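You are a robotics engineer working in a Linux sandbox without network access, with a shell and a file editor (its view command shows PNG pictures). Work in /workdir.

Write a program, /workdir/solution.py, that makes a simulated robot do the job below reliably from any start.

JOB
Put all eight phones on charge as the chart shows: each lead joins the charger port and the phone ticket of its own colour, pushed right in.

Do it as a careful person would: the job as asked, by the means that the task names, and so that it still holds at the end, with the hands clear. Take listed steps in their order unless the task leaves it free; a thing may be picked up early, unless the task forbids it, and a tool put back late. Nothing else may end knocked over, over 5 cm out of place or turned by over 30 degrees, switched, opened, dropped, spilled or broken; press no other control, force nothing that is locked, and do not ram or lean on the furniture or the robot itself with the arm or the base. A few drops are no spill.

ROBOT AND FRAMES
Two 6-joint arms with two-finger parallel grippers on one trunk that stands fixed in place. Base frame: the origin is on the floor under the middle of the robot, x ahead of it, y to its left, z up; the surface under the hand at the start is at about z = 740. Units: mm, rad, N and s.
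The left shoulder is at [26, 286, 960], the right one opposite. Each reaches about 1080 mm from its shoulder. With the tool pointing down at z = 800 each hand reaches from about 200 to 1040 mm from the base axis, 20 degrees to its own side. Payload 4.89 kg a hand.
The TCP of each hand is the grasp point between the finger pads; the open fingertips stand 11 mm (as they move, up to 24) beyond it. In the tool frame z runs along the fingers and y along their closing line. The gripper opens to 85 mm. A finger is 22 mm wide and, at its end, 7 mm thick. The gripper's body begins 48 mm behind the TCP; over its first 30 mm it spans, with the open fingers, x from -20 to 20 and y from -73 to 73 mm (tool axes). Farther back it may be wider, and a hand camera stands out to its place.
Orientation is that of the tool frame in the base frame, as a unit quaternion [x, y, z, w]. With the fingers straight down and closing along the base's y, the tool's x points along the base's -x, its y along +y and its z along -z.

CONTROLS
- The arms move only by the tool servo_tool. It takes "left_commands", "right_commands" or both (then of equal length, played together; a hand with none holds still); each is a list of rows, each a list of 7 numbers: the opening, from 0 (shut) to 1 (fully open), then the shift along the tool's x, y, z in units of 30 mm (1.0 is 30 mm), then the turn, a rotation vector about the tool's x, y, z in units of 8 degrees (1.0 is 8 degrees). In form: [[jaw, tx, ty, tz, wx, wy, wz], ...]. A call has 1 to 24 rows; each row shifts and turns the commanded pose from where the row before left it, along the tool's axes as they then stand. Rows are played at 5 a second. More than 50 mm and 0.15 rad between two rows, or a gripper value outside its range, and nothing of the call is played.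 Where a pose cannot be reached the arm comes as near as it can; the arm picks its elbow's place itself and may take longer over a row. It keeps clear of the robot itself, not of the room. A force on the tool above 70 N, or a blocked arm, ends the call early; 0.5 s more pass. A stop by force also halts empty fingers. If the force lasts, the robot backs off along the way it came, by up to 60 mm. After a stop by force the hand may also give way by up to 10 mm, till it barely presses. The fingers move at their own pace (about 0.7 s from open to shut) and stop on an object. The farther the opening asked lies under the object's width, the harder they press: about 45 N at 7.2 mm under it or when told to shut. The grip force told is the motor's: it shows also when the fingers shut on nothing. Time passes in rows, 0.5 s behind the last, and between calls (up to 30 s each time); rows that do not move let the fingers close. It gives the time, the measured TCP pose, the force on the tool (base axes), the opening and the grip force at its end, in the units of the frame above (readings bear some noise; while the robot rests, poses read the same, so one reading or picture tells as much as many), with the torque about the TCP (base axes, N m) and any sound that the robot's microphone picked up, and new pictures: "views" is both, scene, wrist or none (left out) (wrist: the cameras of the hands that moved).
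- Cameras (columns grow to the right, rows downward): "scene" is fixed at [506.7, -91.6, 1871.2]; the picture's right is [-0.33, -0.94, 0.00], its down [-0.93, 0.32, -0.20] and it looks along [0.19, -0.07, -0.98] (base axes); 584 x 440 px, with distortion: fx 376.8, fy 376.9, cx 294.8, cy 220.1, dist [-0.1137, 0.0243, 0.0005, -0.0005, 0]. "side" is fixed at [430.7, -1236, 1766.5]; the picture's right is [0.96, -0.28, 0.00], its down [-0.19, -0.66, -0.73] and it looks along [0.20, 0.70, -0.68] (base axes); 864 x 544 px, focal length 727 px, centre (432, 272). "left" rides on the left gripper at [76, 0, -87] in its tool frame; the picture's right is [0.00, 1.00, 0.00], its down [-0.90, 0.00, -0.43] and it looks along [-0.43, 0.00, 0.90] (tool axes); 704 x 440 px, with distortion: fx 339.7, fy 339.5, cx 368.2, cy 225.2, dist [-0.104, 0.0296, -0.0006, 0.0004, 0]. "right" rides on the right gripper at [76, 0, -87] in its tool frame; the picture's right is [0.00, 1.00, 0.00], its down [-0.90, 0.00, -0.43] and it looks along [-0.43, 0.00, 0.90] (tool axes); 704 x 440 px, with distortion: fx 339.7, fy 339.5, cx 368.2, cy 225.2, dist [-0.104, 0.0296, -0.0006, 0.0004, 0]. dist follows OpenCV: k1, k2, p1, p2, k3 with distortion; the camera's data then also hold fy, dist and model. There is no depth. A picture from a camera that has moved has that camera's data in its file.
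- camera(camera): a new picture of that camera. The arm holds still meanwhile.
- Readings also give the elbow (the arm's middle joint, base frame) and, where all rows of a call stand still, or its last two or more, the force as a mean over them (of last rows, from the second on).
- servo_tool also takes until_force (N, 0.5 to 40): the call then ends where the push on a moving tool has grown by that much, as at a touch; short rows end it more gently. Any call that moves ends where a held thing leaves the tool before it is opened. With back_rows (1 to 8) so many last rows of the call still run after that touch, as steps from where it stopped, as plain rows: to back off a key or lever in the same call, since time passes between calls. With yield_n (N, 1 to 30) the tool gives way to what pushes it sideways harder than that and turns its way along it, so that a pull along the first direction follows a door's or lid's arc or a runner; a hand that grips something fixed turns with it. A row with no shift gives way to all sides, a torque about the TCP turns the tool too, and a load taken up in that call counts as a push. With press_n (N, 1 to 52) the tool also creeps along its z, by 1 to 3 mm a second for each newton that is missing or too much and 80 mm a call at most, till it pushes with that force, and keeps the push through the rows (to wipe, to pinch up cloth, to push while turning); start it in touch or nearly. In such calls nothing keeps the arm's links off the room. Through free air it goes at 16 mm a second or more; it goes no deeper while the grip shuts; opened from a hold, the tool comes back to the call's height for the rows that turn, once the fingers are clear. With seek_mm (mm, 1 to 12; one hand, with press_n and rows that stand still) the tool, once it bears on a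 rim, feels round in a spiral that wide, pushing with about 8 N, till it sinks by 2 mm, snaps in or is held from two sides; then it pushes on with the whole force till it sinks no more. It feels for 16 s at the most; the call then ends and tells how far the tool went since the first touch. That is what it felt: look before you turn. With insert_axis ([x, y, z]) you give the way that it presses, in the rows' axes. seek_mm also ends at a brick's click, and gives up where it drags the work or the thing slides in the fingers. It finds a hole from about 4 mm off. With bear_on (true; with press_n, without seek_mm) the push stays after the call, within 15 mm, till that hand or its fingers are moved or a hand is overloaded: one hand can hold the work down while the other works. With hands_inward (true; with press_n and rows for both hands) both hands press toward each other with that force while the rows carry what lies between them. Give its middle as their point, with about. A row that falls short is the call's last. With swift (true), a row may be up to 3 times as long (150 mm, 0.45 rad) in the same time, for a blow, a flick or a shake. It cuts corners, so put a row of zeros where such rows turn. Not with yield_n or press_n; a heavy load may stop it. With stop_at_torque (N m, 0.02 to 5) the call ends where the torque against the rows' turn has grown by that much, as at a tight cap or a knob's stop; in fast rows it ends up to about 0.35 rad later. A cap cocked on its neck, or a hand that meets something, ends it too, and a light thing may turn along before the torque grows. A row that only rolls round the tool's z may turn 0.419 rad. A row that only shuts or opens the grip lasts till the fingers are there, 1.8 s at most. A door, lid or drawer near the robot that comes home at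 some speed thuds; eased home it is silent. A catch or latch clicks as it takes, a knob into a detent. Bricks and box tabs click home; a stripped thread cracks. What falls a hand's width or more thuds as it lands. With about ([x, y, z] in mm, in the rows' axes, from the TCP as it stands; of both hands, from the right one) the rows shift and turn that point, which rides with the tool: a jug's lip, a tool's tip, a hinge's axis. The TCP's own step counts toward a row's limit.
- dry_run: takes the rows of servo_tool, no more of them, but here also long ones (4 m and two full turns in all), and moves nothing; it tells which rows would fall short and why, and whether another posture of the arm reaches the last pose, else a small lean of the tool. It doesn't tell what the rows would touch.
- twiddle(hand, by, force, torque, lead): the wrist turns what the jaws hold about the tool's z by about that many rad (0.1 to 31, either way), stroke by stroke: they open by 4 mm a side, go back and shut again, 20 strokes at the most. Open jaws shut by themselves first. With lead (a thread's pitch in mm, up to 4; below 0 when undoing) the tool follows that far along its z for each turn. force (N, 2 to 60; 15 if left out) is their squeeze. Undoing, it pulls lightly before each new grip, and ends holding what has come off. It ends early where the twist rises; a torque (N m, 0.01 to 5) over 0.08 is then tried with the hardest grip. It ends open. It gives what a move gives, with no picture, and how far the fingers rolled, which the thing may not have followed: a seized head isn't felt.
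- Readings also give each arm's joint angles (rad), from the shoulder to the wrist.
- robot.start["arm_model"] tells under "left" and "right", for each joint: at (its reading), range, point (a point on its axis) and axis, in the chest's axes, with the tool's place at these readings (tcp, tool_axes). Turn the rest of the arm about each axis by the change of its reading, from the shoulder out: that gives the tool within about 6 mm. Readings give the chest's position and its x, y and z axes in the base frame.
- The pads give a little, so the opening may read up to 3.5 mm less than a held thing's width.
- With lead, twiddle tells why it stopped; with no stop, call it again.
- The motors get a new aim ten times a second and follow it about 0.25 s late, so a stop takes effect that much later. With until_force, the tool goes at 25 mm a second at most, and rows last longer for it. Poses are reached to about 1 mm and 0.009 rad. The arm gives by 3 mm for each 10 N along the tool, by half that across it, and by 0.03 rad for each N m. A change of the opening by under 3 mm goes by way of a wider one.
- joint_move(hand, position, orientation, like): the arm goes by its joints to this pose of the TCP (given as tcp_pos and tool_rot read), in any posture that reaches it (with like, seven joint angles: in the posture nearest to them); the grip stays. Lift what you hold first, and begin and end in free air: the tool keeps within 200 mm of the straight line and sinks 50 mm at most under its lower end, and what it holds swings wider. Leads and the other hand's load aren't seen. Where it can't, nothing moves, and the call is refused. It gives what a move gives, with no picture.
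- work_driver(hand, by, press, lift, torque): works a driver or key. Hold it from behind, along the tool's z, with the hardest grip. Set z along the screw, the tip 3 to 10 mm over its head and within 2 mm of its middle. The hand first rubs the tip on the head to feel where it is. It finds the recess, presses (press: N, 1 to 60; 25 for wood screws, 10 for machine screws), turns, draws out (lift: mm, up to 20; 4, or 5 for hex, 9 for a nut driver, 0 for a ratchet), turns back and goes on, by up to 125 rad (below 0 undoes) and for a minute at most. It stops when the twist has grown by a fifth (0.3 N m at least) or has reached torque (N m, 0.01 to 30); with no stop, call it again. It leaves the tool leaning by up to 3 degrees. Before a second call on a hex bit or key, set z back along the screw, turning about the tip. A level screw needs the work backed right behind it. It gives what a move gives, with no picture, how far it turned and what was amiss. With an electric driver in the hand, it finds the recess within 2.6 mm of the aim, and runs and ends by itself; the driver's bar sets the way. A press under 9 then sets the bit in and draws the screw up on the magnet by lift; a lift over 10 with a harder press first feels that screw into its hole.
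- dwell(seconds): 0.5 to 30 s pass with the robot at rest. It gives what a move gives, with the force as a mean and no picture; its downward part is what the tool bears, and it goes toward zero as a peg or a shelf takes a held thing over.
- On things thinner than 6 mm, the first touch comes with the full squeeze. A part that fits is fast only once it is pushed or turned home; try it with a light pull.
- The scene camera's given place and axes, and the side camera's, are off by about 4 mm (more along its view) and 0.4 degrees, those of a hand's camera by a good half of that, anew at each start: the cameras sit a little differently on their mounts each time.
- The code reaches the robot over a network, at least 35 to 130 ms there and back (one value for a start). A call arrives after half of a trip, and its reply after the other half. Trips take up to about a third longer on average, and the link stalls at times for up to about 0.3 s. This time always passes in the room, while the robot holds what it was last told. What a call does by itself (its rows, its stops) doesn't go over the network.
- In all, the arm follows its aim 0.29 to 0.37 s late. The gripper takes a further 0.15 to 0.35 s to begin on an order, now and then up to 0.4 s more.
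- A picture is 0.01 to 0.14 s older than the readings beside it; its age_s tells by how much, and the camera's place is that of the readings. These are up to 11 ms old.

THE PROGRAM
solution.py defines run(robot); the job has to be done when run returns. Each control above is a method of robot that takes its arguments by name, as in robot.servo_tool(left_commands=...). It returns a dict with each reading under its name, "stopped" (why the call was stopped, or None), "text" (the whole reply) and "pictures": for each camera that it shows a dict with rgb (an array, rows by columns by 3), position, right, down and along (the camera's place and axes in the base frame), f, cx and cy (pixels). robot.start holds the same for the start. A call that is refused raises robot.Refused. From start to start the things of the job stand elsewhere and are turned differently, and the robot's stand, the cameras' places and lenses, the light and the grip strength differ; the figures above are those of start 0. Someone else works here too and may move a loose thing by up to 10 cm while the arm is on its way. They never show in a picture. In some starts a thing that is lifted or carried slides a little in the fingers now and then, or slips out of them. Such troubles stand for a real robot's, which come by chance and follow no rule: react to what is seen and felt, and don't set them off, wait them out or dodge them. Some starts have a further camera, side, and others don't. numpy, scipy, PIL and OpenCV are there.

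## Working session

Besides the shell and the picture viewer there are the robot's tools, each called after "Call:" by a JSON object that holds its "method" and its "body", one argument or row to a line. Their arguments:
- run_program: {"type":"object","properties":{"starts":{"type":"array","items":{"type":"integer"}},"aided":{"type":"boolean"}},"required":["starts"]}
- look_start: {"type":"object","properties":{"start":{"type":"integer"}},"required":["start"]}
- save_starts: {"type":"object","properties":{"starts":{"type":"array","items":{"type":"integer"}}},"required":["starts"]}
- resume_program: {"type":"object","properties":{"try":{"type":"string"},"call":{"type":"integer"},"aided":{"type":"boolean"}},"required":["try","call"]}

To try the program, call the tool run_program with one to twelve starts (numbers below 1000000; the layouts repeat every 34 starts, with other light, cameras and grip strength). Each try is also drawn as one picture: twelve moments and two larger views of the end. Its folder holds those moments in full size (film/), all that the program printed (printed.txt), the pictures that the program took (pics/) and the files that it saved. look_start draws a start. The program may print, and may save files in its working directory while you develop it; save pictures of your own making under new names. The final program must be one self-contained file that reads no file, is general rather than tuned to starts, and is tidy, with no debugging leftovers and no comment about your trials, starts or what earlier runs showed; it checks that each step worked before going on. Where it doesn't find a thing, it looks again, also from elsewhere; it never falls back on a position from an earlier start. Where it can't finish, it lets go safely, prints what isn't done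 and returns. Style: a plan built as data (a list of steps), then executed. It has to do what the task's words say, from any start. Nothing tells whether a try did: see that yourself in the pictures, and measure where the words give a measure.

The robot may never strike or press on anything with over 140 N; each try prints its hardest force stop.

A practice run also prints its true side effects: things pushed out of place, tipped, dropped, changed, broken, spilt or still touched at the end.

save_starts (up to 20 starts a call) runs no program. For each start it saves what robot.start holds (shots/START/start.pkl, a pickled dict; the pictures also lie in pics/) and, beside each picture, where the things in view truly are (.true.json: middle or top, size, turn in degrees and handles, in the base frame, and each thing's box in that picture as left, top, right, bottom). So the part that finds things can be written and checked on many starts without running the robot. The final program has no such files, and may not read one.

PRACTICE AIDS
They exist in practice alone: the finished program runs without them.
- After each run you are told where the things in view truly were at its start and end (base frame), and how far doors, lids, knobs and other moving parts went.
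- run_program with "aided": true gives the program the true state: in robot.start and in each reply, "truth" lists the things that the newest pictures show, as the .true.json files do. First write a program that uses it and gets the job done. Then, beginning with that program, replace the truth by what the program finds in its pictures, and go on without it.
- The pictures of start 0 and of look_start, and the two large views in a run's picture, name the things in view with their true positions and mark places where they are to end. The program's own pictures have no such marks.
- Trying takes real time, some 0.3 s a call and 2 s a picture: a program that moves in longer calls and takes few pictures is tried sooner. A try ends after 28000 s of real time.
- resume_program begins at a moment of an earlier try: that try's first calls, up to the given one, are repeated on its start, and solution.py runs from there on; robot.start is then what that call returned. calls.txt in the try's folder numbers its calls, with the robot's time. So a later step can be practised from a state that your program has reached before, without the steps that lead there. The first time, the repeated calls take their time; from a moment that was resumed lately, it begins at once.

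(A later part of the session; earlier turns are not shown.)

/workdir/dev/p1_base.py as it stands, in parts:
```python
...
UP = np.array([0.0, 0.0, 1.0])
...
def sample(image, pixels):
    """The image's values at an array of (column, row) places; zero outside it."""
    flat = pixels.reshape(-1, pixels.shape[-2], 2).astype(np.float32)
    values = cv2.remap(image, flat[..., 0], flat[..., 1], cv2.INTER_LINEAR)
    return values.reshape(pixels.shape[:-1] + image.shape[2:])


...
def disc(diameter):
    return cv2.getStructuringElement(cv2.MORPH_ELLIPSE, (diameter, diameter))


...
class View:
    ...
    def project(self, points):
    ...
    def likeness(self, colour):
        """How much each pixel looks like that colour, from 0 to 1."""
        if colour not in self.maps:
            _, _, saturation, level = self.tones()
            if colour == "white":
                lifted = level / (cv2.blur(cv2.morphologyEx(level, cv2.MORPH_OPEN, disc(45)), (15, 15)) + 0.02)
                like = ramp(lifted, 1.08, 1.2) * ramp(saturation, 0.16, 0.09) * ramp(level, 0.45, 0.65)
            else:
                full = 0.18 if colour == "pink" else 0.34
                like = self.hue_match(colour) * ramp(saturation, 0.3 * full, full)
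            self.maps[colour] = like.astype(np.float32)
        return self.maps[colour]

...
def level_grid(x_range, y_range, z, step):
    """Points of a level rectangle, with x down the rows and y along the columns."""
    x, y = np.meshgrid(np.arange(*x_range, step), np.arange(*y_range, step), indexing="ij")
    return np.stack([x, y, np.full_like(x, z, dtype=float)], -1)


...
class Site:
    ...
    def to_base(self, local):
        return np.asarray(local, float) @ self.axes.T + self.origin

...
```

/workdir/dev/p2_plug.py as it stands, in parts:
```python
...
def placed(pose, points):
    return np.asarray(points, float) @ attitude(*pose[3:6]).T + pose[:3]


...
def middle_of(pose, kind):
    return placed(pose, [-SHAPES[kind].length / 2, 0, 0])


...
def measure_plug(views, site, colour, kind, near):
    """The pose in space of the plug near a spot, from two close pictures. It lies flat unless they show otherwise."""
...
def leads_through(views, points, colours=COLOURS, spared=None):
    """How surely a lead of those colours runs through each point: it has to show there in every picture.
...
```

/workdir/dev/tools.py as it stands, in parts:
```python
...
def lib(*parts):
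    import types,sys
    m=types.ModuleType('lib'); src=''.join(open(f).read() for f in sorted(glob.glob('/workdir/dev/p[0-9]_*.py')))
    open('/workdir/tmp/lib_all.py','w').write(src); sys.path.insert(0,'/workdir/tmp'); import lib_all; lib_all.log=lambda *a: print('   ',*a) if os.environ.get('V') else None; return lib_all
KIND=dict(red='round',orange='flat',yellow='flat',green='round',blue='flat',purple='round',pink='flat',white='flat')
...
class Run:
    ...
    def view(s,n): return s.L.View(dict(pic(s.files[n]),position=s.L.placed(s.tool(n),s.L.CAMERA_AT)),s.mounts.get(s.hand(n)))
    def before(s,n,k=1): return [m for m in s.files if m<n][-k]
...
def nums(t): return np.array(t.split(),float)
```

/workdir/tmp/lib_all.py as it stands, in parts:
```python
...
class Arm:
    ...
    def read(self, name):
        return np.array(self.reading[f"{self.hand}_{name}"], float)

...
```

```bash
cd /workdir && cat dev/p5_job.py dev/x_debug.py build.sh
```

```text
# ---------------------------------------------------------------- the job

# Hand poses (x, y, height, heading, lean) and places (x, y) for pictures, in the site's frame.
CHARGER_VIEWS = {"left": ((-70, 230, 150, -50, 10), (30, 230, 135, -10, 30), (-60, 130, 135, 20, 25)),
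                 "right": ((-60, 60, 135, -40, 10), (30, 110, 135, 0, 30), (30, -30, 135, 0, 30),
                           (30, -200, 135, 0, 30), (-60, -120, 135, 45, 10))}
TABLE_VIEWS = ((-190, -380), (-190, -130), (-190, 130), (-190, 380), (-40, 380), (-40, -380), (-190, 600), (-190, -600))
SEARCH = ((0, 0), (0, 1.8), (0, -1.8), (1.8, 0), (-1.8, 0), (0, 3.6), (0, -3.6))   # sideways and up, at a socket
OTHER_END = {"charger": "phone", "phone": "charger"}


class Job:
    """What is known of the table, and the moves that work on it."""

    def __init__(self, robot):
        self.robot = robot
        self.sounds = []
        self.arms = [Arm(robot, hand, self.sounds) for hand in HANDS]
        self.site = None
        self.sockets = {}       # this and the next three go by (colour, end)
        self.seated = set()
        self.expected = {}      # where a plug was last seen or left
        self.first_seen = {}
        self.views = []         # the latest wide pictures

    def loc(self, pose):  #D
        return None if pose is None else np.r_[self.site.to_local(pose[:3]) + [0, 0, 30], pose[3:]]  #D

    # ------------------------------------------------------------ getting about

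    def travel(self, arm, pose):
        """Takes an empty hand to a pose, with the other one out of its way."""
        level = self.site.table + TRAVEL_HEIGHT
        for other in self.arms:
            if other is not arm and np.linalg.norm(other.pose[:3] - other.rest[:3]) > 20:
                other.travel(other.rest, level)
        self.arms.sort(key=lambda each: each is not arm)
        arm.travel(pose, level)

    def picture_from(self, pose):
        """A picture by the arm at work, or by the other if that gets much nearer to the pose."""
        def shortfall(arm):
            return np.linalg.norm(arm.nearest(pose)[:2] - pose[:2]) + (0 if arm is self.arms[0] else 35)
        arm = min(self.arms, key=shortfall)
        self.travel(arm, pose)
        return arm.look()

    def look_over(self, x, y, height=280.0):
        """A wide picture of the table."""
        self.views = self.views[-7:] + [self.picture_from(self.site.pose(x, y, height))]
        return self.views[-1]

    def clutter(self, colours=COLOURS):
        """A grid over the table before the charger, and how many leads the latest pictures show round each point."""
        grid = level_grid((TABLE_FRONT, 0.0), (-600.0, 600.0), 3 - PORT_HEIGHT, 2.0)
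        points, leads = self.site.to_base(grid), np.full(grid.shape[:2], 0.04, np.float32)
        for view in self.views:
            shown = open_table(view, self.site, points) & (view.project(points)[..., 1] < FINGER_ROW)
            leads[shown] = leads_through([view], points, colours)[shown]
        return grid, cv2.GaussianBlur(leads, (0, 0), 9.0)

    def free_spot(self, wish, allowed):
        """A clear place (x, y) for a plug, not far from the wished one."""
        grid, leads = self.clutter()
        x, y = grid[..., 0], grid[..., 1]
        cost = 2500 * leads + np.hypot(x - wish[0], y - wish[1]) + 1e4 * ~((x > -235) & (x < -140) & allowed(x, y))
        return grid[np.unravel_index(cost.argmin(), cost.shape)][:2]

    # ------------------------------------------------------------ the survey

    def locate_charger(self):
        """Finds the charger roughly, from the first pictures or else from new ones."""
        pictures = self.robot.start["pictures"]
        table = self.robot.start["chest position"][2] - 220
        self.site = spot_charger([View(pictures[name]) for name in ("left", "right", "scene")], table)
        if self.site is None:
            self.site = Site(*self.arms[0].shoulder[:1] + 600, 0, table + PORT_HEIGHT, 0)
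            self.site = spot_charger([self.look_over(0, y, 330) for y in (300, 0, -300)], table)
            self.views = []
        if self.site is None:
            raise Trouble("the charger wasn't found")

    def measure_sockets(self):
        """Measures the charger, the hands' cameras and the phones from close by."""
        views = {}
        for arm in sorted(self.arms, key=lambda each: each.hand):
            views[arm.hand] = []
            for place in CHARGER_VIEWS[arm.hand]:
                self.travel(arm, self.site.pose(*place))
                views[arm.hand].append(arm.look())
        self.site, mounts, agree = fit_charger(views, self.site)
        log('site', self.site.origin, self.site.heading, agree, mounts)  #D
        if agree < 0.5:
            raise Trouble("the charger's labels weren't seen clearly")
        for arm in self.arms:
            arm.mount = mounts[arm.hand]
        for colour, socket in find_phones(views["left"] + views["right"], self.site).items():
            self.sockets[colour, "charger"] = Socket(np.array([0.0, port_y(colour), 0.0]), "usb")
            self.sockets[colour, "phone"] = socket

    def survey_leads(self):
        """Notes where each lead's USB plug seems to lie."""
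        views = [self.look_over(*place) for place in TABLE_VIEWS[:4]]
        for colour in COLOURS:
            found = [sighting for view in views for sighting in spot_plugs(view, self.site, colour, "usb")]
            if found:
                self.first_seen[colour, "charger"] = max(found, key=lambda sighting: sighting.score)

    # ------------------------------------------------------------ finding a plug

    def sightings(self, colour, end):
        """Where the plug may be: where it was seen or left, then wherever new pictures show it."""
        kind = self.sockets[colour, end].kind
        if (colour, end) in self.first_seen:
            sighting = self.first_seen.pop((colour, end))
            self.expected[colour, end] = sighting.pose[:3]
            yield sighting
        x, y, _ = self.site.to_local(self.expected.get((colour, end), self.site.to_base([LANE, port_y(colour), 0])))
        places = sorted(TABLE_VIEWS, key=lambda place: np.hypot(place[0] - x, place[1] - y))
        tied = (colour, OTHER_END[end]) in self.seated
        for index, place in enumerate([(min(x, 0) + 15, y, 230)] + places[:2 if tied else 8]):
            found = spot_plugs(self.look_over(*place), self.site, colour, kind)
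            yield from [sighting for sighting in found[:2] if sighting.score > (0.55 if index else 0.45)]

    def lean_for(self, arm, socket):
        """The least lean with which the arm gets a plug into the socket, or None."""
        home = np.r_[self.site.to_base(socket.place + [6, 0, 0]), self.site.heading, 0, 0]
        return next((lean for lean in (0, 6, 12, 18) if arm.reaches(raised(hand_for(home, hold_at(lean)), 15))), None)

    def arm_to_take(self, plug, socket):
        """The arm to take a plug with: if there is one, an arm that also reaches the socket."""
        def cost(arm):
            lean = self.lean_for(arm, socket)
            pose = raised(arm.unwound(hand_for(plug, hold_at(lean or 0))), 40)
            short = np.abs(arm.nearest(pose) - pose)
            return 100 * short[:2].sum() + 2 * short[3] + (60 if lean is None else lean)
        return min(self.arms, key=cost)

    def find(self, colour, end):
        """Brings a hand over the plug; gives the arm, the plug's pose and the close pictures of it."""
        socket = self.sockets[colour, end]
        tried = []
        for rough in self.sightings(colour, end):
            near = middle_of(rough.pose, socket.kind)
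            if any(np.linalg.norm(near - other) < 12 for other in tried):
                continue
            tried.append(near)
            arm = self.arm_to_take(rough.pose, socket)
            arm.opening = SHAPES[socket.kind].width + 10
            above = arm.unwound(np.r_[near[:2], self.site.table + TRAVEL_HEIGHT, rough.pose[3], 0, 0])
            views = []
            for ahead, aside in ((0, 40), (12, -30)):
                self.travel(arm, np.r_[placed(above, [ahead, aside, 0]), above[3:]])
                views.append(arm.look())
            plug, agree = measure_plug(views, self.site, colour, socket.kind, near)
            log('sight', arm.hand, self.loc(rough.pose), rough.score, '->', self.loc(plug), agree)  #D
            if agree > 0.3:
                self.expected[colour, end] = plug[:3]
            if agree > 0.5:
                return arm, arm.unwound(plug), views
        raise Stuck("the plug wasn't found")

    # ------------------------------------------------------------ taking it

    def plan_grip(self, arm, plug, kind, lean, views):
        """The hand's pose and opening that best keep the fingers clear of other leads, and how much is in their way."""
        half = SHAPES[kind].width / 2
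        if not -35 < plug[4] < 25 or (kind != "round" and abs(plug[5]) > 40):
            raise Stuck("the plug stands askew")
        lean = float(np.clip(-plug[4], lean, 18))
        over_table = placed(plug, [-GRIP_BACK, 0, 0])[2] - self.site.table
        depth = min(6.0, over_table - 0.8 - FINGER_WIDTH / 2 * abs(np.sin(np.radians(plug[4] + lean))))
        grid = level_grid((-32, 2), (-24, 24.5), over_table - 2, 1.0)
        x, y = grid[..., 0], grid[..., 1]
        things = crowding(views, placed(np.r_[plug[:2], self.site.table, plug[3], 0, 0], grid), (kind, plug))
        options = []
        for back, left, right in product((GRIP_BACK, GRIP_BACK + 3), (5.0, 3.5, 2.5), (5.0, 3.5, 2.5)):
            pose = hand_for(plug, hold_at(lean, depth, back))
            pose[:3] = placed(pose, [0, (left - right) / 2, 0])
            opening = 2 * half + left + right
            if arm.reaches(pose) and self.site.room_round(placed(pose, gripper_hull(opening))) > 2:
                swept = (np.abs(x + back) <= FINGER_WIDTH / 2 + 1) & (np.abs(y) > half)
                crowd = things[swept & (y <= half + left + FINGER_THICK + 1) & (y >= -half - right - FINGER_THICK - 1)].sum()
                options.append((crowd + back - 2 * (left + right), pose, opening, crowd))
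        if not options:
            raise Stuck("there is no room to grip the plug")
        return min(options, key=lambda option: option[0])[1:]

    def reach_down(self, arm, pose, opening, slack):
        """Lowers the open fingers to a pose and shuts them; gives the width of what they hold."""
        arm.opening = opening
        arm.go(raised(pose, max(40, self.site.table + 120 - pose[2])), raised(pose, 14))
        arm.move(pose, step=3, until_force=5)
        log('down', arm.pose - pose, arm.read('contact_force'), bool(arm.reading['stopped']))  #D
        if arm.pose[2] - pose[2] > slack:
            raise Stuck("something is in the fingers' way")
        return arm.grip(0)

    def take(self, arm, plug, kind, lean, views, bold):
        """Grips the plug, if bold even among other leads; gives the hold."""
        pose, opening, crowd = self.plan_grip(arm, plug, kind, lean, views)
        log('grip', self.loc(pose), opening, crowd)  #D
        if crowd > 60 and not bold:
            raise Stuck("other leads crowd the plug")
        width = self.reach_down(arm, pose, opening, 3.2)
        log('width', width, arm.read('contact_force'))  #D
        if width < 2:
            raise Trouble("the fingers shut on nothing")
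        if abs(width - SHAPES[kind].width) > 1.6:
            raise Stuck(f"the fingers shut to {width:.1f} mm")
        hand = arm.pose
        return Hold((plug[:3] - hand[:3]) @ attitude(*hand[3:]) * [1, 0, 1], hand[4] - plug[4])

    def let_go(self, arm):
        """Opens the fingers a little and lifts them clear."""
        if arm.opening == 0:
            arm.grip(float(arm.read("grip_width")) + 9)
        if arm.pose[2] < self.site.table + TRAVEL_HEIGHT - 20:
            arm.move(raised(arm.pose, self.site.table + TRAVEL_HEIGHT - arm.pose[2]), step=30)

    # ------------------------------------------------------------ freeing a plug

    def plan_pinch(self, views, colour, near):
        """The arm, pose and opening for pinching a lead's cable in a clear place not far from a spot."""
        centre = np.r_[near[:2], self.site.table + 2, 0, 0, 0]
        things = crowding(views, placed(centre, level_grid((-200, 200), (-200, 200), 0.0, 1.5)))
        options = []
        for stretch, skew in product(cable_stretches(views, self.site, colour, near), (0, 20, -20, 40, -40)):
            distance = np.linalg.norm(stretch[:2] - near[:2])
            opening = 14 + FINGER_WIDTH * np.tan(np.radians(abs(skew)))
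            pose = stretch + [0, 0, 0, skew, 0, 0]
            pose[2] = max(stretch[2] - 8, self.site.table + 0.6) + FINGER_REACH
            swept = level_grid((-12, 12.1), (-opening / 2 - 8, opening / 2 + 8.1), 0.0, 1.5)
            beside = np.abs(swept @ attitude(-skew)[:, 1]) > 4.5
            crowd = 2.25 * sample(things, (placed(pose, swept) - centre[:3] + 200)[..., 1::-1] / 1.5)[beside].sum()
            cost = 2 * crowd + abs(distance - 50) + abs(skew) + 0.5 * (stretch[2] - self.site.table)
            options.append((cost, pose, opening, crowd))
        for cost, pose, opening, crowd in sorted(options, key=lambda option: option[0]):
            if self.site.room_round(placed(pose, gripper_hull(opening))) > 3:
                for arm in self.arms:
                    pose = arm.unwound(pose)
                    if np.allclose(arm.nearest(raised(pose, 30)), raised(pose, 30)):
                        log('pinch', arm.hand, self.loc(pose), opening, 'cost', cost, crowd, len(options))  #D
                        return arm, pose, opening
        raise Trouble("the cable can't be pinched either")

    def shift_lead(self, colour, end):
        """Draws a lead by its cable, so that its plug comes to lie in a clear place."""
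        near = self.expected.get((colour, end), self.site.to_base([LANE, port_y(colour), 0]))
        x, y, _ = self.site.to_local(near)
        views = [self.look_over(min(x - 50, -90) + ahead, y + aside, 250) for ahead, aside in ((-50, 0), (30, 65), (30, -65))]
        arm, pose, opening = self.plan_pinch(views, colour, near)
        self.travel(arm, raised(pose, self.site.table + TRAVEL_HEIGHT - pose[2]))
        try:
            width = self.reach_down(arm, pose, opening, 4.0)
            log('pinched', width)  #D
            if width < 0.8:
                raise Trouble("the fingers missed the cable")
            lead = np.linalg.norm(near[:2] - pose[:2])
            start, heading = self.site.to_local(pose[:3]), pose[3] - self.site.heading
            if (colour, OTHER_END[end]) in self.seated:
                port = port_y(colour)
                side = np.sign(y - port) if abs(y - port) > 60 else np.sign(heading)
                spot = self.free_spot((LANE, port + 110 * side), lambda _, at: np.abs(at - port - 100 * side) < 50)
                heading, lead = heading + wrap(100 * side - heading), min(lead, 80)
            else:
                spot = self.free_spot((min(x, LANE), y), lambda along, at: np.hypot(along - x, at - y) > 45)
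            goal = np.clip(spot - lead * attitude(heading)[:2, 0], (TABLE_FRONT + 35, -900), (-130, 900))
            log('drag to', spot, goal, heading)  #D
            self.expected[colour, end] = self.site.to_base([*spot, 0])
            height = max(start[2] + PORT_HEIGHT, FINGER_REACH + 14)
            back = placed(raised(pose, height - pose[2] + self.site.table), [-25, 0, 0])
            way = [np.r_[back, pose[3:]]] if self.site.room_round(placed(np.r_[back, pose[3:]], gripper_hull(4))) > 3 else []
            arm.move(raised(pose, height - pose[2] + self.site.table), *way, self.site.pose(*goal, height, heading),
                     self.site.pose(*goal, FINGER_REACH + 5, heading), step=10, turn=3, until_force=6)
            log('dragged', self.loc(arm.pose), arm.reading['stopped'])  #D
        finally:
            self.let_go(arm)

    # ------------------------------------------------------------ carrying it

    def held_at(self, hold, x, y, height, heading=0.0):
        """The hand's pose with the held plug at that place of the site."""
        return hand_for(self.site.pose(x, y, height, heading), hold)

    def check_hold(self, arm, colour, kind, hold):
        """The hold as the hand's camera shows it, in case the plug slid."""
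        if abs(arm.read("grip_width") - SHAPES[kind].width) > 2:
            raise Trouble("the plug slipped out")
        hand, thought = arm.pose, plug_in_hand(arm.pose, hold)
        seen, agree = fit_plug([arm.look()], colour, kind, thought, (3, 1, 2, 1, 6, 1), (6.0, 4.0, 2.5, 1.5))
        log('hold', hold.offset, hold.lean, 'seen', (seen[:3] - thought[:3]) @ attitude(*thought[3:]), seen[3:] - thought[3:], agree)  #D
        return hold

    def put_down(self, arm, hold, kind, x, y):
        """Lays the held plug on the table, pointing sideways as a dragged one does."""
        start = self.site.to_local(plug_in_hand(arm.pose, hold)[:3])
        heading, height = arm.pose[3] - self.site.heading, max(62, start[2] + PORT_HEIGHT + 10)
        arm.go(self.held_at(hold, min(start[0], 55), start[1], height, heading),
               self.held_at(hold, min(x, start[0]), start[1], height, heading),
               self.held_at(hold, x, y, 62, heading), self.held_at(hold, x, y, 16, heading), step=35)
        arm.move(self.held_at(hold, x, y, SHAPES[kind].thick / 2 + 1, heading), step=4, until_force=5)

    def carry(self, arm, colour, end, hold):
        """Brings the held plug before its socket.

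        A loose lead is drawn along the lane from the side, which leaves its other plug out in the open.
        """
        socket = self.sockets[colour, end]
        x, y, z = socket.place + [-SHAPES[socket.kind].tip - 5, 0, PORT_HEIGHT]
        start = plug_in_hand(arm.pose, hold)
        (from_x, from_y, _), heading = self.site.to_local(start[:3]), start[3] - self.site.heading
        if (colour, OTHER_END[end]) in self.seated:
            way = [(from_x, from_y, 95, heading), (min(x - 30, -30), y, 100)]
            last = (x - 8, y, z + 20)
        else:
            side = np.sign(from_y - y if abs(from_y - y) > 150 or abs(heading) < 30 else heading)
            way = [(from_x, from_y, 62, heading)]
            if from_x > LANE + 60:
                way.append((LANE + 40, from_y, 62, heading))
            if side * (from_y - y) < 190:
                way.append((LANE, y + 210 * side, 55, heading))
            way.append((LANE, y, 55))
            last = (x - 12, y, 55)
            self.expected[colour, OTHER_END[end]] = self.site.to_base([LANE + 15, y + 60 * side, 0])
        arm.go(*[self.held_at(hold, *place) for place in way], step=35)
        hold = self.check_hold(arm, colour, socket.kind, hold)
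        arm.go(self.held_at(hold, *last), self.held_at(hold, x, y, z), step=30)
        return hold

    # ------------------------------------------------------------ pushing it in

    def push_in(self, arm, socket, hold):
        """Pushes the plug till it snaps home, trying round the hole where it meets the rim; tells whether it did."""
        tip = SHAPES[socket.kind].tip
        x, y, z = socket.place + [0, 0, PORT_HEIGHT]
        way_in = np.r_[self.site.axes[:, 0], 0, 0, 0]

        def gap():
            return x - self.site.to_local(plug_in_hand(arm.pose, hold)[:3])[0]

        for aside, up in SEARCH:
            ready = self.held_at(hold, x - tip - 4, y + aside, z + up)
            if np.linalg.norm((arm.pose - ready)[1:3]) > 0.5:
                arm.go(ready)
            log('ready', (aside, up), (arm.pose - ready))  #D
            if (aside, up) == (0, 0): arm.look()  #D
            heard = len(self.sounds)
            for force in (16, 26):
                arm.move(arm.pose + (gap() + 4) * way_in, step=1.5, until_force=force)
                log('push', gap(), arm.read('contact_force'), self.sounds[heard:], bool(arm.reading['stopped']))  #D
                if any("snap" in sound for sound in self.sounds[heard:]):
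                    return True
                if gap() > tip - 2.5:
                    break
            arm.go(arm.pose - (tip + 4 - gap()) * way_in, step=4)
        return False

    # ------------------------------------------------------------ the steps

    def seat(self, colour, end, bold):
        """Takes one plug to its socket and pushes it in; or lays it where the other arm, which reaches the socket, gets it."""
        socket = self.sockets[colour, end]
        arm, plug, views = self.find(colour, end)
        lean = self.lean_for(arm, socket)
        try:
            hold = self.take(arm, plug, socket.kind, lean or 0, views, bold)
            try:
                if lean is None:
                    middle = self.site.to_local([0, 0, 0])[1]
                    self.put_down(arm, hold, socket.kind, *self.free_spot((LANE - 30, middle), lambda _, y: abs(y - middle) < 90))
                    raise Trouble("the plug was laid ready for the other arm")
                hold = self.carry(arm, colour, end, hold)
                if not self.push_in(arm, socket, hold):
                    port = port_y(colour)
                    self.put_down(arm, hold, socket.kind, *self.free_spot((LANE, port), lambda _, y: abs(y - port) < 120))
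                    raise Trouble("the plug didn't go in")
            finally:
                self.expected[colour, end] = plug_in_hand(arm.pose, hold)[:3]
        finally:
            self.let_go(arm)
        self.seated.add((colour, end))
        half = np.array([0, SHAPES[socket.kind].width / 2, SHAPES[socket.kind].thick / 2])
        self.site.boxes[colour, end] = socket.place + np.array([[-SHAPES[socket.kind].length - SLEEVE[0], 0, 0] - half, half])

    def connect(self, colour, end):
        """Plugs in one end of a lead, freeing the plug first where that is needed."""
        bold = False
        for _ in range(5):
            log('==', colour, end)  #D
            try:
                return self.seat(colour, end, bold)
            except Stuck as trouble:
                log('TROUBLE', trouble)  #D
                try:
                    self.shift_lead(colour, end)
                except Trouble as trouble:
                    log('TROUBLE', trouble)  #D
                    bold = True
            except Trouble as trouble:
                log('TROUBLE', trouble)  #D

    def finish(self):
        for arm in self.arms:
            arm.travel(arm.rest, self.site.table + TRAVEL_HEIGHT)


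def make_plan():
    ends = [(colour, end) for colour in ("orange", "yellow", "pink", "white", "purple", "red") for end in ("charger", "phone")]
    return ends + [("green", "charger"), ("blue", "charger"), ("green", "phone"), ("blue", "phone")]


def run(robot):
    robot = Spy(robot)  #D
    job = Job(robot)
    job.locate_charger()
    job.measure_sockets()
    job.survey_leads()
    for colour, end in make_plan():
        if end == "charger" or (colour, "charger") in job.seated:
            job.connect(colour, end)
    job.look_over(-60, 130, 200), job.look_over(-60, -130, 200)  #D
    job.finish()
    print("Not done:", [step for step in make_plan() if step not in job.seated], job.sounds.count('snap'), [s for s in job.sounds if s != 'snap'])


import time, pickle, traceback
_spy = None
class Spy:
    def __init__(s, robot):
        global _spy
        _spy = s
        s._r = robot; s.start = robot.start; s.Refused = robot.Refused; s.log = []; s.n = 0; s.t0 = time.time(); s.t = 0; s.lines = []; s.pic = 0
    def __getattr__(s, name):
        def call(**k):
            r = getattr(s._r, name)(**k); s.n += 1
            e = {a: b for a, b in r.items() if a not in ('text', 'pictures')}
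            e['call'] = name; e['real'] = time.time() - s.t0; e['args'] = k; e['n'] = s.n
            s.t = r.get('time', s.t)
            if name == 'camera': s.pic = s.n
            s.log.append(e)
            if r.get('heard') and r['heard'] != 'snap': log('HEARD', r['heard'])
            return r
        return call
def _fmt(a):
    if isinstance(a, (float, np.floating)): return '%.2f' % a
    if isinstance(a, np.ndarray): return '[' + ' '.join('%.1f' % v for v in a.ravel()) + ']'
    if isinstance(a, dict): return ' '.join(k + ':' + ','.join('%.3f' % x for x in v) for k, v in a.items())
    return str(a)
def log(*a):
    s = _spy
    line = '%4d p%-4d %4.0fs %4.0fr ' % (s.n, s.pic, s.t, time.time() - s.t0) + ' '.join(map(_fmt, a))
    s.lines.append(line)
_run = run
def run(robot):
    try:
        _run(robot)
    except Exception:
        log(traceback.format_exc()); print(traceback.format_exc()[-600:])
    finally:
        open('log.txt', 'w').write('\n'.join(_spy.lines) + '\n')
        pickle.dump(_spy.log, open('log.pkl', 'wb'))
        print('troubles', sum('TROUBLE' in l for l in _spy.lines), 'real %.0f cpu %.0f' % (time.time() - _spy.t0, time.process_time()))
#!/bin/bash
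cd /workdir
if [ "$1" = final ]; then cat dev/p[0-9]_*.py | grep -v '#D$' > solution.py; else cat dev/p[0-9]_*.py dev/x_debug.py > solution.py; fi
python -m pyflakes solution.py 2>/dev/null; python -c "import solution" && wc -l solution.py
```

```bash
cd /workdir && cat dev/tools.py tmp/e5.py tmp/v.py tmp/tr.py tmp/calls.py tmp/top.py; ls runs/010_start0 runs/010_start0/pics | head -30; cat runs/010_start0/log.txt | head -60
```

```text
import json,glob,pickle,cv2,numpy as np
def pic(f):
    d=json.load(open(f[:-4]+'.json')); d['rgb']=cv2.imread(f)[...,::-1].copy(); return d
def pics(run,h): return [f for f in sorted(glob.glob(f'{run}/pics/*_{h}.png'),key=lambda f:int(f.split('/')[-1].split('_')[0])) if '/000_' not in f]
def lib(*parts):
    import types,sys
    m=types.ModuleType('lib'); src=''.join(open(f).read() for f in sorted(glob.glob('/workdir/dev/p[0-9]_*.py')))
    open('/workdir/tmp/lib_all.py','w').write(src); sys.path.insert(0,'/workdir/tmp'); import lib_all; lib_all.log=lambda *a: print('   ',*a) if os.environ.get('V') else None; return lib_all
KIND=dict(red='round',orange='flat',yellow='flat',green='round',blue='flat',purple='round',pink='flat',white='flat')
def truth(s):
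    T={}
    for f in glob.glob(f'/workdir/shots/{s}/pics/*.true.json'):
        for t in json.load(open(f))['things']: T[t['name']]=t
    return T
def draw(L,im,v,kind,pose,sc=1,col=(0,255,255),off=(0,0)):
    p,n=L.outline(v,kind,pose)
    for u in (v.project(L.placed(pose,p))-off+.5)*sc-.5: cv2.circle(im,tuple(np.round(u).astype(int)),0 if sc<3 else 1,col,-1)
import re,os
class Run:
    def __init__(s,d,L):
        s.d=d=d if '/' in d else '/workdir/runs/'+d; s.L=L; s.log=pickle.load(open(d+'/log.pkl','rb'))
        fs=[f for f in sorted(glob.glob(d+'/pics/*.png'),key=lambda f:int(f.split('/')[-1].split('_')[0])) if '/000_' not in f]
        s.files=dict(zip([e['n'] for e in s.log if e['call']=='camera'],fs)); s.lines=open(d+'/log.txt').read().split('\n')
        l=[l for l in s.lines if ' site ' in l]
        if l:
            l=l[-1]; m=re.search(r'site \[(.*?)\] (\S+)',l); s.site=L.Site(*map(float,m[1].split()),float(m[2]))
            s.mounts={h:np.array(re.search(h+r':(\S+)',l)[1].split(','),float) for h in('left','right')}
    def hand(s,n): return s.files[n].split('_')[-1][:-4]
    def view(s,n): return s.L.View(dict(pic(s.files[n]),position=s.L.placed(s.tool(n),s.L.CAMERA_AT)),s.mounts.get(s.hand(n)))
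    def before(s,n,k=1): return [m for m in s.files if m<n][-k]
    def tool(s,n):
        h=s.hand(n)
        from scipy.spatial.transform import Rotation
        e=[e for e in s.log[:n] if h+'_tcp_pos' in e][-1]
        return np.r_[e[h+'_tcp_pos'],s.L.angles_of(Rotation.from_quat(e[h+'_tool_rot']).as_matrix()*[-1,1,-1])]
def nums(t): return np.array(t.split(),float)
import sys,time; sys.path.insert(0,'/workdir/dev')
from tools import *
L=lib(); globals().update(vars(L))
np.set_printoptions(suppress=True,linewidth=200,precision=1)
import types
for s in (0,7,8,2):
    R=Run(f'010_start{s}',L); ns=[n for n in R.files if n<=18]
    V={h:[R.view(n) for n in ns if R.hand(n)==h] for h in HANDS}
    site,R.mounts,ag=fit_charger(V,Site(*R.site.origin[:2],770,0)); t=time.time()
    ph=find_phones(V['left']+V['right'],site); print(s,{c[:3]:(k.kind[0],*k.place.round(1).tolist()) for c,k in ph.items()},time.time()-t)
    job=Job(types.SimpleNamespace(start=pickle.load(open(f'shots/{s}/start.pkl','rb')))); job.site=site
    for l in R.lines:
        if ' == ' in l: c,end=l.split()[-2:]
        if ' sight ' in l and s in(0,8):
            n=int(l.split()[1][1:]); r=nums(re.search(r'\[(.*?)\]',l)[1]); kind='usb' if end=='charger' else KIND[c]
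            r[:3]=site.to_base(r[:3]-[0,0,30]); vs=[R.view(R.before(n)),R.view(n)]; t=time.time()
            p,ag=measure_plug(vs,site,c,kind,middle_of(r,kind)); o=''
            if p is not None:
                try: o=job.plan_grip(job.arms[R.hand(n)=='right'],p,kind,0,vs)[1:]; o='%.0f %.0f'%o
                except Trouble as e: o=e
            print('  ',n,c,end,job.loc(p),'%.2f'%ag,o,'%.1fs'%(time.time()-t))
import sys; sys.path.insert(0,'/workdir/dev')
from tools import *
# v.py cols scale run:n,n,n ...   [crop x0,y0,x1,y1 through env C]
L=lib(); c=int(sys.argv[1]); s=float(sys.argv[2]); ims=[]
for a in sys.argv[3:]:
    r,ns=a.split(':'); r=r.replace('/','_start'); R=Run(r,L)
    for n in ns.split(','):
        n=int(n); n=min(R.files,key=lambda m:abs(m-n)+.1*(m>n)); im=cv2.resize(cv2.imread(R.files[n]),(704,440))
        if os.environ.get('C'): x0,y0,x1,y1=map(int,os.environ['C'].split(',')); im=im[y0:y1,x0:x1]
        im=cv2.resize(im,None,fx=s,fy=s,interpolation=cv2.INTER_CUBIC if s>1 else cv2.INTER_AREA); cv2.putText(im,f'{r[4:]}:{n}',(4,16),0,.55,(0,255,255),2); ims.append(im)
while len(ims)%c: ims.append(ims[0]*0)
cv2.imwrite('/workdir/tmp/a.png',np.vstack([np.hstack(ims[i:i+c]) for i in range(0,len(ims),c)]))
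import sys,re
# prints the steps that had trouble
for d in sys.argv[1:]:
    L=open(d+'/log.txt').read().split('\n'); blocks=[[]]
    for l in L:
        if ' == ' in l: blocks.append([])
        blocks[-1].append(l)
    print('#####',d)
    for b in blocks:
        if any(k in l for l in b for k in('TROUBLE','HEARD','Traceback')):
            for l in b: print(re.sub(r' +\d+s +\d+r','',l)[:170])
import sys,pickle,numpy as np
L=pickle.load(open(sys.argv[1]+'/log.pkl','rb'))
for e in L[int(sys.argv[2])-1:int(sys.argv[3])]:
    if e['call']=='camera': print(e['n'],'camera'); continue
    h='left' if 'left_commands' in e['args'] else 'right'; r=np.array(e['args'][h+'_commands'])
    print(e['n'],e['time'],h,len(r),'sum',(r[:,1:4].sum(0)*30).round(1),{k:v for k,v in e['args'].items() if 'comm' not in k},e[h+'_tcp_pos'],e[h+'_contact_force'],e[h+'_grip_width'],(e['stopped'] or '')[:90],e.get('heard',''),[k for k in e if 'short' in k or 'reach' in k])
import sys; sys.path.insert(0,'dev')
from tools import *
L=lib(); globals().update(vars(L))
ch=pickle.load(open('tmp/chargers.pkl','rb'))
ims=[]
for s in map(int,sys.argv[2:]):
    c=ch[s]; site=Site(c[0],c[1],770,0)
    g=level_grid((-320,130),(-620,620),-28,2.0)[::-1,::-1]; G=site.to_base(g)
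    out=None
    for n in('scene','left','right'):
        v=View(pic(f'shots/{s}/pics/000_{n}.png')); px=v.project(G); im=sample(v.rgb,px)
        if out is None: out=im; best=np.full(im.shape[:2],1e9)
        else:
            d=np.linalg.norm(G-v.place,axis=-1); ok=v.inside(px)&(d<best)&(px[...,1]<250+np.abs(px[...,0]-368)*0.0)&(d<640)
            out[ok]=im[ok]; best[ok]=d[ok]
    out=out.astype(np.uint8)[...,::-1].copy(); cv2.putText(out,str(s),(4,16),0,.6,(0,255,255),2); ims.append(out)
while len(ims)%3: ims.append(ims[0]*0)
cv2.imwrite(sys.argv[1],np.vstack([np.hstack(ims[i:i+3]) for i in range(0,len(ims),3)]))
runs/010_start0:
calls.txt
film
film.png
log.pkl
log.txt
pics
printed.txt
solution.py

runs/010_start0/pics:
000_left.json
000_left.png
000_right.json
000_right.png
000_scene.json
000_scene.png
000_side.json
000_side.png
004_left.json
004_left.png
006_left.json
006_left.png
008_left.json
008_left.png
012_right.json
012_right.png
015_right.json
015_right.png
017_right.json
  18 p18     26s   34r site [774.7 -230.0 770.6] 0.04 0.82 left:0.926,-1.327,-2.794,-0.235,-0.345,-0.023 right:-0.129,-1.742,-1.122,-0.163,0.366,-0.553
  18 p18     26s   34r orange [0.0 0.5 0.0] 1.61
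  18 p18     26s   34r red [0.0 0.3 0.0] 1.27
  18 p18     26s   34r yellow [0.0 0.3 0.2] 2.19
  18 p18     26s   34r blue [0.0 0.0 0.2] 2.50
  18 p18     26s   34r green [0.0 0.0 0.2] 2.10
  18 p18     26s   34r pink [0.0 0.3 0.0] 1.98
  18 p18     26s   34r purple [0.0 0.0 0.0] 2.91
  18 p18     26s   34r white [0.0 -0.2 -0.2] 3.00
  26 p26     36s   48r == orange charger
  30 p30     43s   62r sight right [27.9 265.3 4.0 65.9 -0.3 0.1] 0.96 -> [26.8 265.9 4.1 66.9 0.2 -0.8] 0.96
  30 p30     43s   62r grip [19.9 253.6 24.7 66.9 0.2 0.0] 23.00 1038.96
  31 p30     47s   65r TROUBLE the plug lies too near the charger
  31 p30     47s   65r == orange charger
  35 p35     52s   76r sight right [27.9 265.3 4.0 65.9 -0.3 0.1] 0.96 -> [26.5 265.2 6.2 67.3 3.9 -6.9] 0.95
  35 p35     52s   76r grip [19.2 251.6 25.4 67.3 3.9 0.0] 23.00 1040.51
  36 p35     55s   78r TROUBLE the plug lies too near the charger
  36 p35     55s   78r == red charger
  40 p40     62s   89r sight right [-174.9 374.6 4.0 79.4 -0.7 -0.6] 0.97 -> [-175.6 374.8 5.4 79.5 2.1 -5.6] 0.98
  40 p40     62s   89r grip [-179.8 360.6 25.1 79.5 2.1 0.0] 23.00 128.24
  42 p40     67s   92r down [0.3 -0.4 -0.5 0.2 -0.1 -0.1] [-0.3 0.0 0.2] False
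  43 p40     68s   94r width 16.10 [0.1 0.1 -0.7]
  45 p45     71s  102r hold [14.4 -0.0 -19.7] -0.12 16.10 seen [0.5 0.6 -1.6] [0.4 -1.5 -0.0] 0.67
  47 p45     75s  109r ready (0, 0) [0.2 0.4 -0.2 -0.2 -0.1 0.2]
  49 p48     78s  117r push -0.16 [-10.1 -1.8 3.3] ['snap'] False
  51 p48     82s  126r == red phone
  57 p57     89s  137r sight right [-171.7 251.2 4.5 119.5 -0.2 1.7] 0.90 -> [-172.3 251.3 4.6 119.6 -1.8 3.2] 0.83
  57 p57     89s  137r grip [-165.3 239.1 24.7 119.6 0.0 0.0] 19.00 0.00
  59 p57     94s  141r down [0.4 0.6 -0.2 0.3 -0.0 0.0] [0.9 -0.9 -1.0] False
  60 p57     95s  143r width 8.80 [-0.6 0.0 0.3]
  62 p62    100s  152r hold [13.7 0.0 -19.9] 1.82 9.40 seen [-0.1 -0.1 -1.0] [0.0 1.2 0.0] 0.55
  65 p62    104s  160r ready (0, 0) [0.1 -0.2 0.8 -0.3 0.2 0.2]
  67 p66    107s  166r push -0.99 [-7.1 0.1 -0.9] ['snap'] False
  69 p66    110s  170r == yellow charger
  73 p73    117s  182r sight right [-76.8 -197.0 4.0 -83.9 -0.2 -0.7] 0.94 -> [-78.1 -196.9 6.8 -86.2 6.7 2.7] 0.93
  73 p73    117s  182r grip [-80.7 -180.7 25.8 -86.2 6.7 0.0] 23.00 135.40
  75 p73    122s  186r down [0.4 0.1 0.1 0.0 0.1 -0.3] [0.3 0.3 0.1] False
  76 p73    124s  189r width 16.00 [-0.4 -0.3 0.5]
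  78 p78    128s  199r hold [14.1 0.0 -21.2] 0.31 16.00 seen [1.5 -0.1 -3.8] [-0.5 -6.2 -0.1] 0.79
  80 p78    131s  205r ready (0, 0) [0.5 -0.0 0.3 -0.2 0.0 0.1]
  82 p81    134s  212r push -0.47 [-12.5 -0.6 5.5] ['snap'] False
  84 p81    138s  216r == yellow phone
  90 p90    145s  226r sight right [-120.8 -27.2 3.3 -97.2 -0.2 -0.6] 0.91 -> [-121.1 -27.2 3.4 -95.5 -4.2 -2.6] 0.89
  90 p90    145s  226r grip [-118.3 -13.5 24.7 -95.5 0.0 0.0] 19.00 91.62
  92 p90    149s  230r down [0.2 -0.6 2.1 -0.0 -0.1 -0.2] [-0.8 -0.3 1.6] True
  93 p90    151s  233r width 11.80 [-1.7 -0.6 2.8]
  95 p95    154s  243r hold [13.6 -0.0 -23.2] 3.93 11.80 seen [0.3 -0.3 -1.7] [-0.3 -0.7 -0.0] 0.67
  98 p95    159s  251r ready (0, 0) [0.5 -0.6 -0.2 -0.1 -0.0 -0.2]
 100 p99    161s  258r push -1.46 [-8.1 0.8 1.5] ['snap'] False
 102 p99    164s  262r == white charger
 106 p106   176s  280r sight right [-102.2 -440.1 4.0 -60.0 0.4 1.1] 0.80 -> [-103.2 -440.1 4.1 -60.4 -1.0 -0.7] 0.84
 106 p106   176s  280r grip [-111.4 -428.7 24.7 -60.4 0.0 0.0] 23.00 60.01
 108 p106   181s  283r down [-0.3 -0.7 1.1 0.1 -0.0 0.0] [0.2 1.2 0.5] False
 109 p106   182s  285r width 15.90 [-0.7 -0.1 0.6]
 111 p111   185s  292r hold [13.6 0.0 -21.8] 1.31 15.90 seen [1.0 -0.1 -0.5] [0.2 -1.0 0.0] 0.46
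 114 p111   190s  299r ready (0, 0) [-0.4 -0.4 -0.3 -0.0 0.3 -0.2]
 116 p115   193s  306r push -0.11 [-11.7 0.0 1.1] ['snap'] False
 118 p115   196s  308r == white phone
 124 p124   204s  322r sight right [-159.5 -263.4 3.2 -112.5 0.3 -0.1] 0.86 -> [-159.9 -263.2 6.1 -112.5 7.6 1.4] 0.89
 124 p124   204s  323r grip [-153.4 -247.7 26.0 -112.5 7.6 0.0] 22.00 0.00
```

```bash
cd /workdir && cat > tmp/e6.py <<'EOF'
import sys,time; sys.path.insert(0,'/workdir/dev')
from tools import *
L=lib(); globals().update(vars(L))
np.set_printoptions(suppress=True,linewidth=200,precision=1)
import types
rows=[]
for s,want in ((0,(40,57,73,106)),(8,None)):
    R=Run(f'010_start{s}',L); site=R.site
    k=0
    for l in R.lines:
        if ' == ' in l: c,end=l.split()[-2:]
        if ' sight ' in l:
            n=int(l.split()[1][1:])
            if want and n not in want: continue
            if not want:
                k+=1
                if k>2: continue
            r=nums(re.search(r'\[(.*?)\]',l)[1]); kind='usb' if end=='charger' else KIND[c]
            r[:3]=site.to_base(r[:3]-[0,0,30]); vs=[R.view(R.before(n)),R.view(n)]
            p,ag=measure_plug(vs,site,c,kind,middle_of(r,kind))
            grid=level_grid((-50,20),(-35,35),2,0.5); G=placed(np.r_[p[:2],site.table,p[3],0,0],grid)
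            ims=[sample(v.rgb,v.project(G)).astype(np.uint8)[...,::-1] for v in vs]
            for h in (0,10,19,28,37,46,55):
                m=leads_through(vs,G+h*UP,spared=(kind,p)); ims.append(np.repeat((m*255).astype(np.uint8)[...,None],3,2))
            rows.append(np.hstack(ims))
cv2.imwrite('tmp/a.png',np.vstack(rows))
EOF
python tmp/e6.py
```

```text
(no output)
```

View /workdir/tmp/a.png

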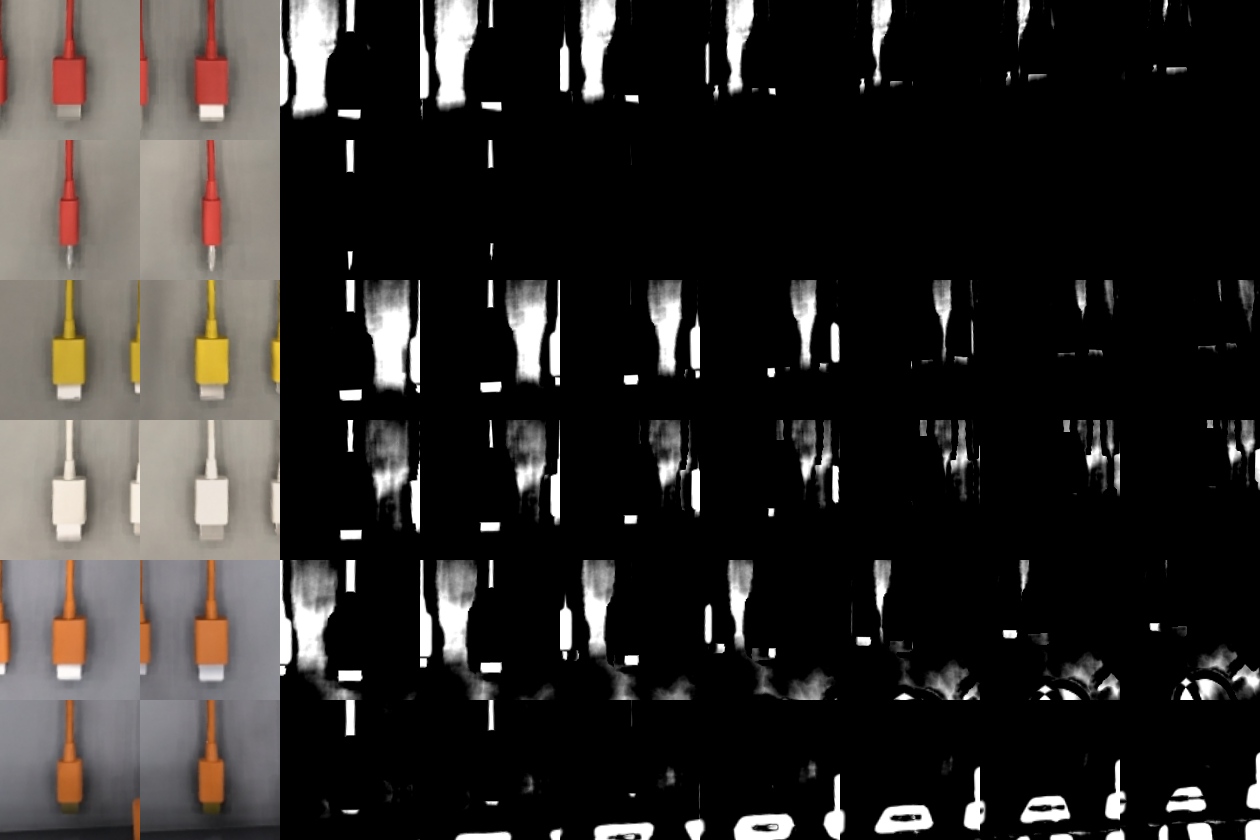

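```bash
cd /workdir && python - <<'EOF'
import re
p='dev/p1_base.py'; s=open(p).read()
old="""                lifted = level / (cv2.blur(cv2.morphologyEx(level, cv2.MORPH_OPEN, disc(45)), (15, 15)) + 0.02)
"""
new="""                floor = cv2.blur(cv2.morphologyEx(level, cv2.MORPH_OPEN, disc(45)), (15, 15))
                usual = cv2.medianBlur(np.clip(100 * level, 0, 255).astype(np.uint8), 71) / 100
                lifted = level / (np.maximum(floor, usual) + 0.02)
"""
assert old in s; open(p,'w').write(s.replace(old,new))
EOF
python tmp/e6.py; python tmp/e5.py
```

```text
0 {'red': ('r', 80.0, 194.0, 43.3), 'ora': ('f', 80.0, 269.2, 40.3), 'yel': ('f', 79.8, 119.2, 40.3), 'gre': ('r', 79.8, -44.0, 43.3), 'blu': ('f', 79.8, 31.2, 40.3), 'pur': ('r', 79.8, -193.8, 43.3), 'pin': ('f', 79.7, -118.6, 40.3), 'whi': ('f', 80.3, -269.5, 40.3)} 2.9630749225616455
   30 orange charger [ 26.9 265.5   4.   66.8  -0.   -0. ] 0.95 there is no room to grip the plug 1.6s
   35 orange charger [ 27.1 265.6   4.   66.7  -0.   -0. ] 0.92 there is no room to grip the plug 1.5s
   40 red charger [-175.4  374.9    4.    79.6   -0.     0. ] 0.99 24 4 1.3s
   57 red phone [-171.7  251.1    4.5  119.5   -0.    -0. ] 0.99 19 0 1.0s
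   73 yellow charger [ -77.9 -197.1    4.   -86.1   -0.     0. ] 0.91 26 0 1.4s
   90 yellow phone [-121.1  -27.2    3.3  -95.4   -0.    -0. ] 0.90 20 54 1.1s
   106 white charger [-103.  -440.2    4.   -60.1   -0.     0. ] 0.81 26 0 1.4s
   124 white phone [-160.1 -263.4    3.3 -113.3   -0.     0. ] 0.86 22 0 0.8s
   145 pink charger [-220.1  -94.5    4.  -116.9   -0.    -0. ] 0.98 24 2 1.4s
   167 pink phone [-149.9 -188.     3.3 -114.9   -0.    -0. ] 0.96 22 0 1.0s
   182 purple charger [-150.4   22.     4.   124.1   -0.     0. ] 0.36 26 0 1.0s
   188 purple charger [-188.2  -20.1    4.   150.6   -0.    -0. ] 0.98 26 0 1.4s
   205 purple phone [-43.    0.4   4.5  59.9  -0.   -0. ] 0.98 19 0 1.1s
   240 green charger [   2.9 -479.2    4.   -60.9   -0.     0. ] 0.97 24 9 1.5s
   258 green phone [-181.7  -70.9    4.5 -123.7    0.    -0. ] 0.94 19 0 1.1s
   274 blue charger [-98.9 448.2   4.   98.2  -0.   -0. ] 0.99 24 15 1.4s
   292 blue phone [-169.8   68.4    3.3  118.4   -0.    -0. ] 0.98 22 0 1.1s
7 {'red': ('r', 80.0, 194.3, 43.3), 'ora': ('f', 80.0, 269.3, 40.3), 'yel': ('f', 80.0, 119.2, 40.3), 'gre': ('r', 79.8, -44.0, 43.3), 'blu': ('f', 79.8, 31.0, 40.3), 'pur': ('r', 79.7, -193.8, 43.3), 'pin': ('f', 79.7, -119.0, 40.3), 'whi': ('f', 79.7, -269.0, 40.3)} 2.102306842803955
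8 {'red': ('r', 80.2, 194.3, 43.3), 'ora': ('f', 80.3, 269.5, 40.3), 'yel': ('f', 80.2, 119.2, 40.3), 'gre': ('r', 79.8, -43.8, 43.3), 'blu': ('f', 80.0, 31.2, 40.3), 'pur': ('r', 79.8, -194.0, 43.3), 'pin': ('f', 79.8, -118.8, 40.3), 'whi': ('f', 80.7, -269.7, 40.3)} 2.177603006362915
   31 orange charger [-105.8  107.1    4.   114.7   -0.    -0. ] 0.97 26 0 1.2s
   54 orange phone [-13.6  71.6   3.3  -2.7  -0.   -0. ] 0.75 22 2 1.5s
   70 red charger [  3.4 397.5   4.   54.3  -0.   -0. ] 1.00 24 13 1.5s
   77 red charger [  2.2 398.1   4.   54.   -0.    0. ] 0.99 24 9 1.4s
   98 red phone [-145.   248.4    4.5  109.9   -0.    -0. ] 0.98 19 1 0.9s
   114 yellow charger [ -46.8 -254.9    4.   -86.5   -0.    -0. ] 0.99 26 0 1.2s
   131 yellow phone [-108.6  -82.6    3.3  -63.2   -0.    -0. ] 0.90 22 88 0.9s
   146 white charger [-202.5 -450.3    4.   -88.6   -0.     0. ] 0.77 26 0 1.3s
   164 white phone [-192.6 -265.5    3.3 -120.5   -0.    -0. ] 0.93 22 0 0.7s
   180 pink charger [-127.8 -213.1    4.   -76.9    0.    -0. ] 0.98 26 0 1.3s
   198 pink phone [ -22.8 -157.7    3.3  -44.9   -0.    -0. ] 0.86 there is no room to grip the plug 1.2s
   205 pink phone [ -23.  -158.     3.3  -44.2   -0.    -0. ] 0.95 there is no room to grip the plug 1.3s
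   210 purple charger [-196.   136.     4.    96.7   -0.    -0. ] 0.99 26 0 0.9s
   227 purple phone [-152.2   38.     4.5  110.3    0.     0. ] 0.99 19 0 0.8s
   242 green charger [ -36.6 -467.5    4.   -82.1    0.    -0. ] 0.99 24 20 1.2s
   260 green phone [-181.2  -73.3    4.5 -122.5    0.    -0. ] 0.98 19 0 1.1s
   276 blue charger [-232.1  279.4    4.   121.    -0.     0. ] 0.99 24 208 1.2s
   283 blue charger [-231.9  279.4    4.   121.3   -0.    -0. ] 0.97 24 190 1.3s
2 {'red': ('r', 79.5, 194.0, 43.3), 'ora': ('f', 79.8, 268.8, 40.3), 'yel': ('f', 79.8, 119.0, 40.3), 'gre': ('r', 79.8, -44.0, 43.3), 'blu': ('f', 79.8, 31.0, 40.3), 'pur': ('r', 80.0, -194.0, 43.3), 'pin': ('f', 80.0, -119.0, 40.3), 'whi': ('f', 80.0, -269.3, 40.3)} 1.8118619918823242
```

View /workdir/tmp/a.png

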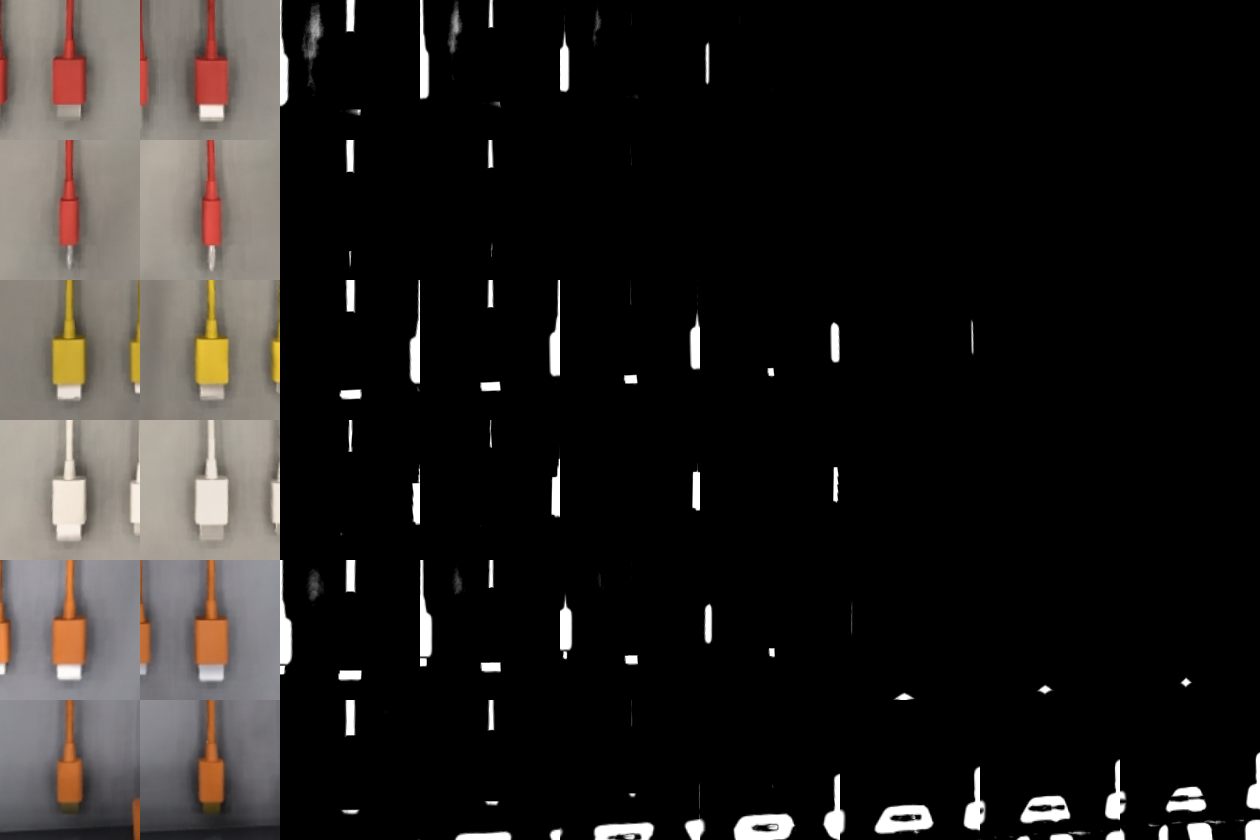

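```bash
cd /workdir && ./build.sh
```

```text
1263 solution.py
```

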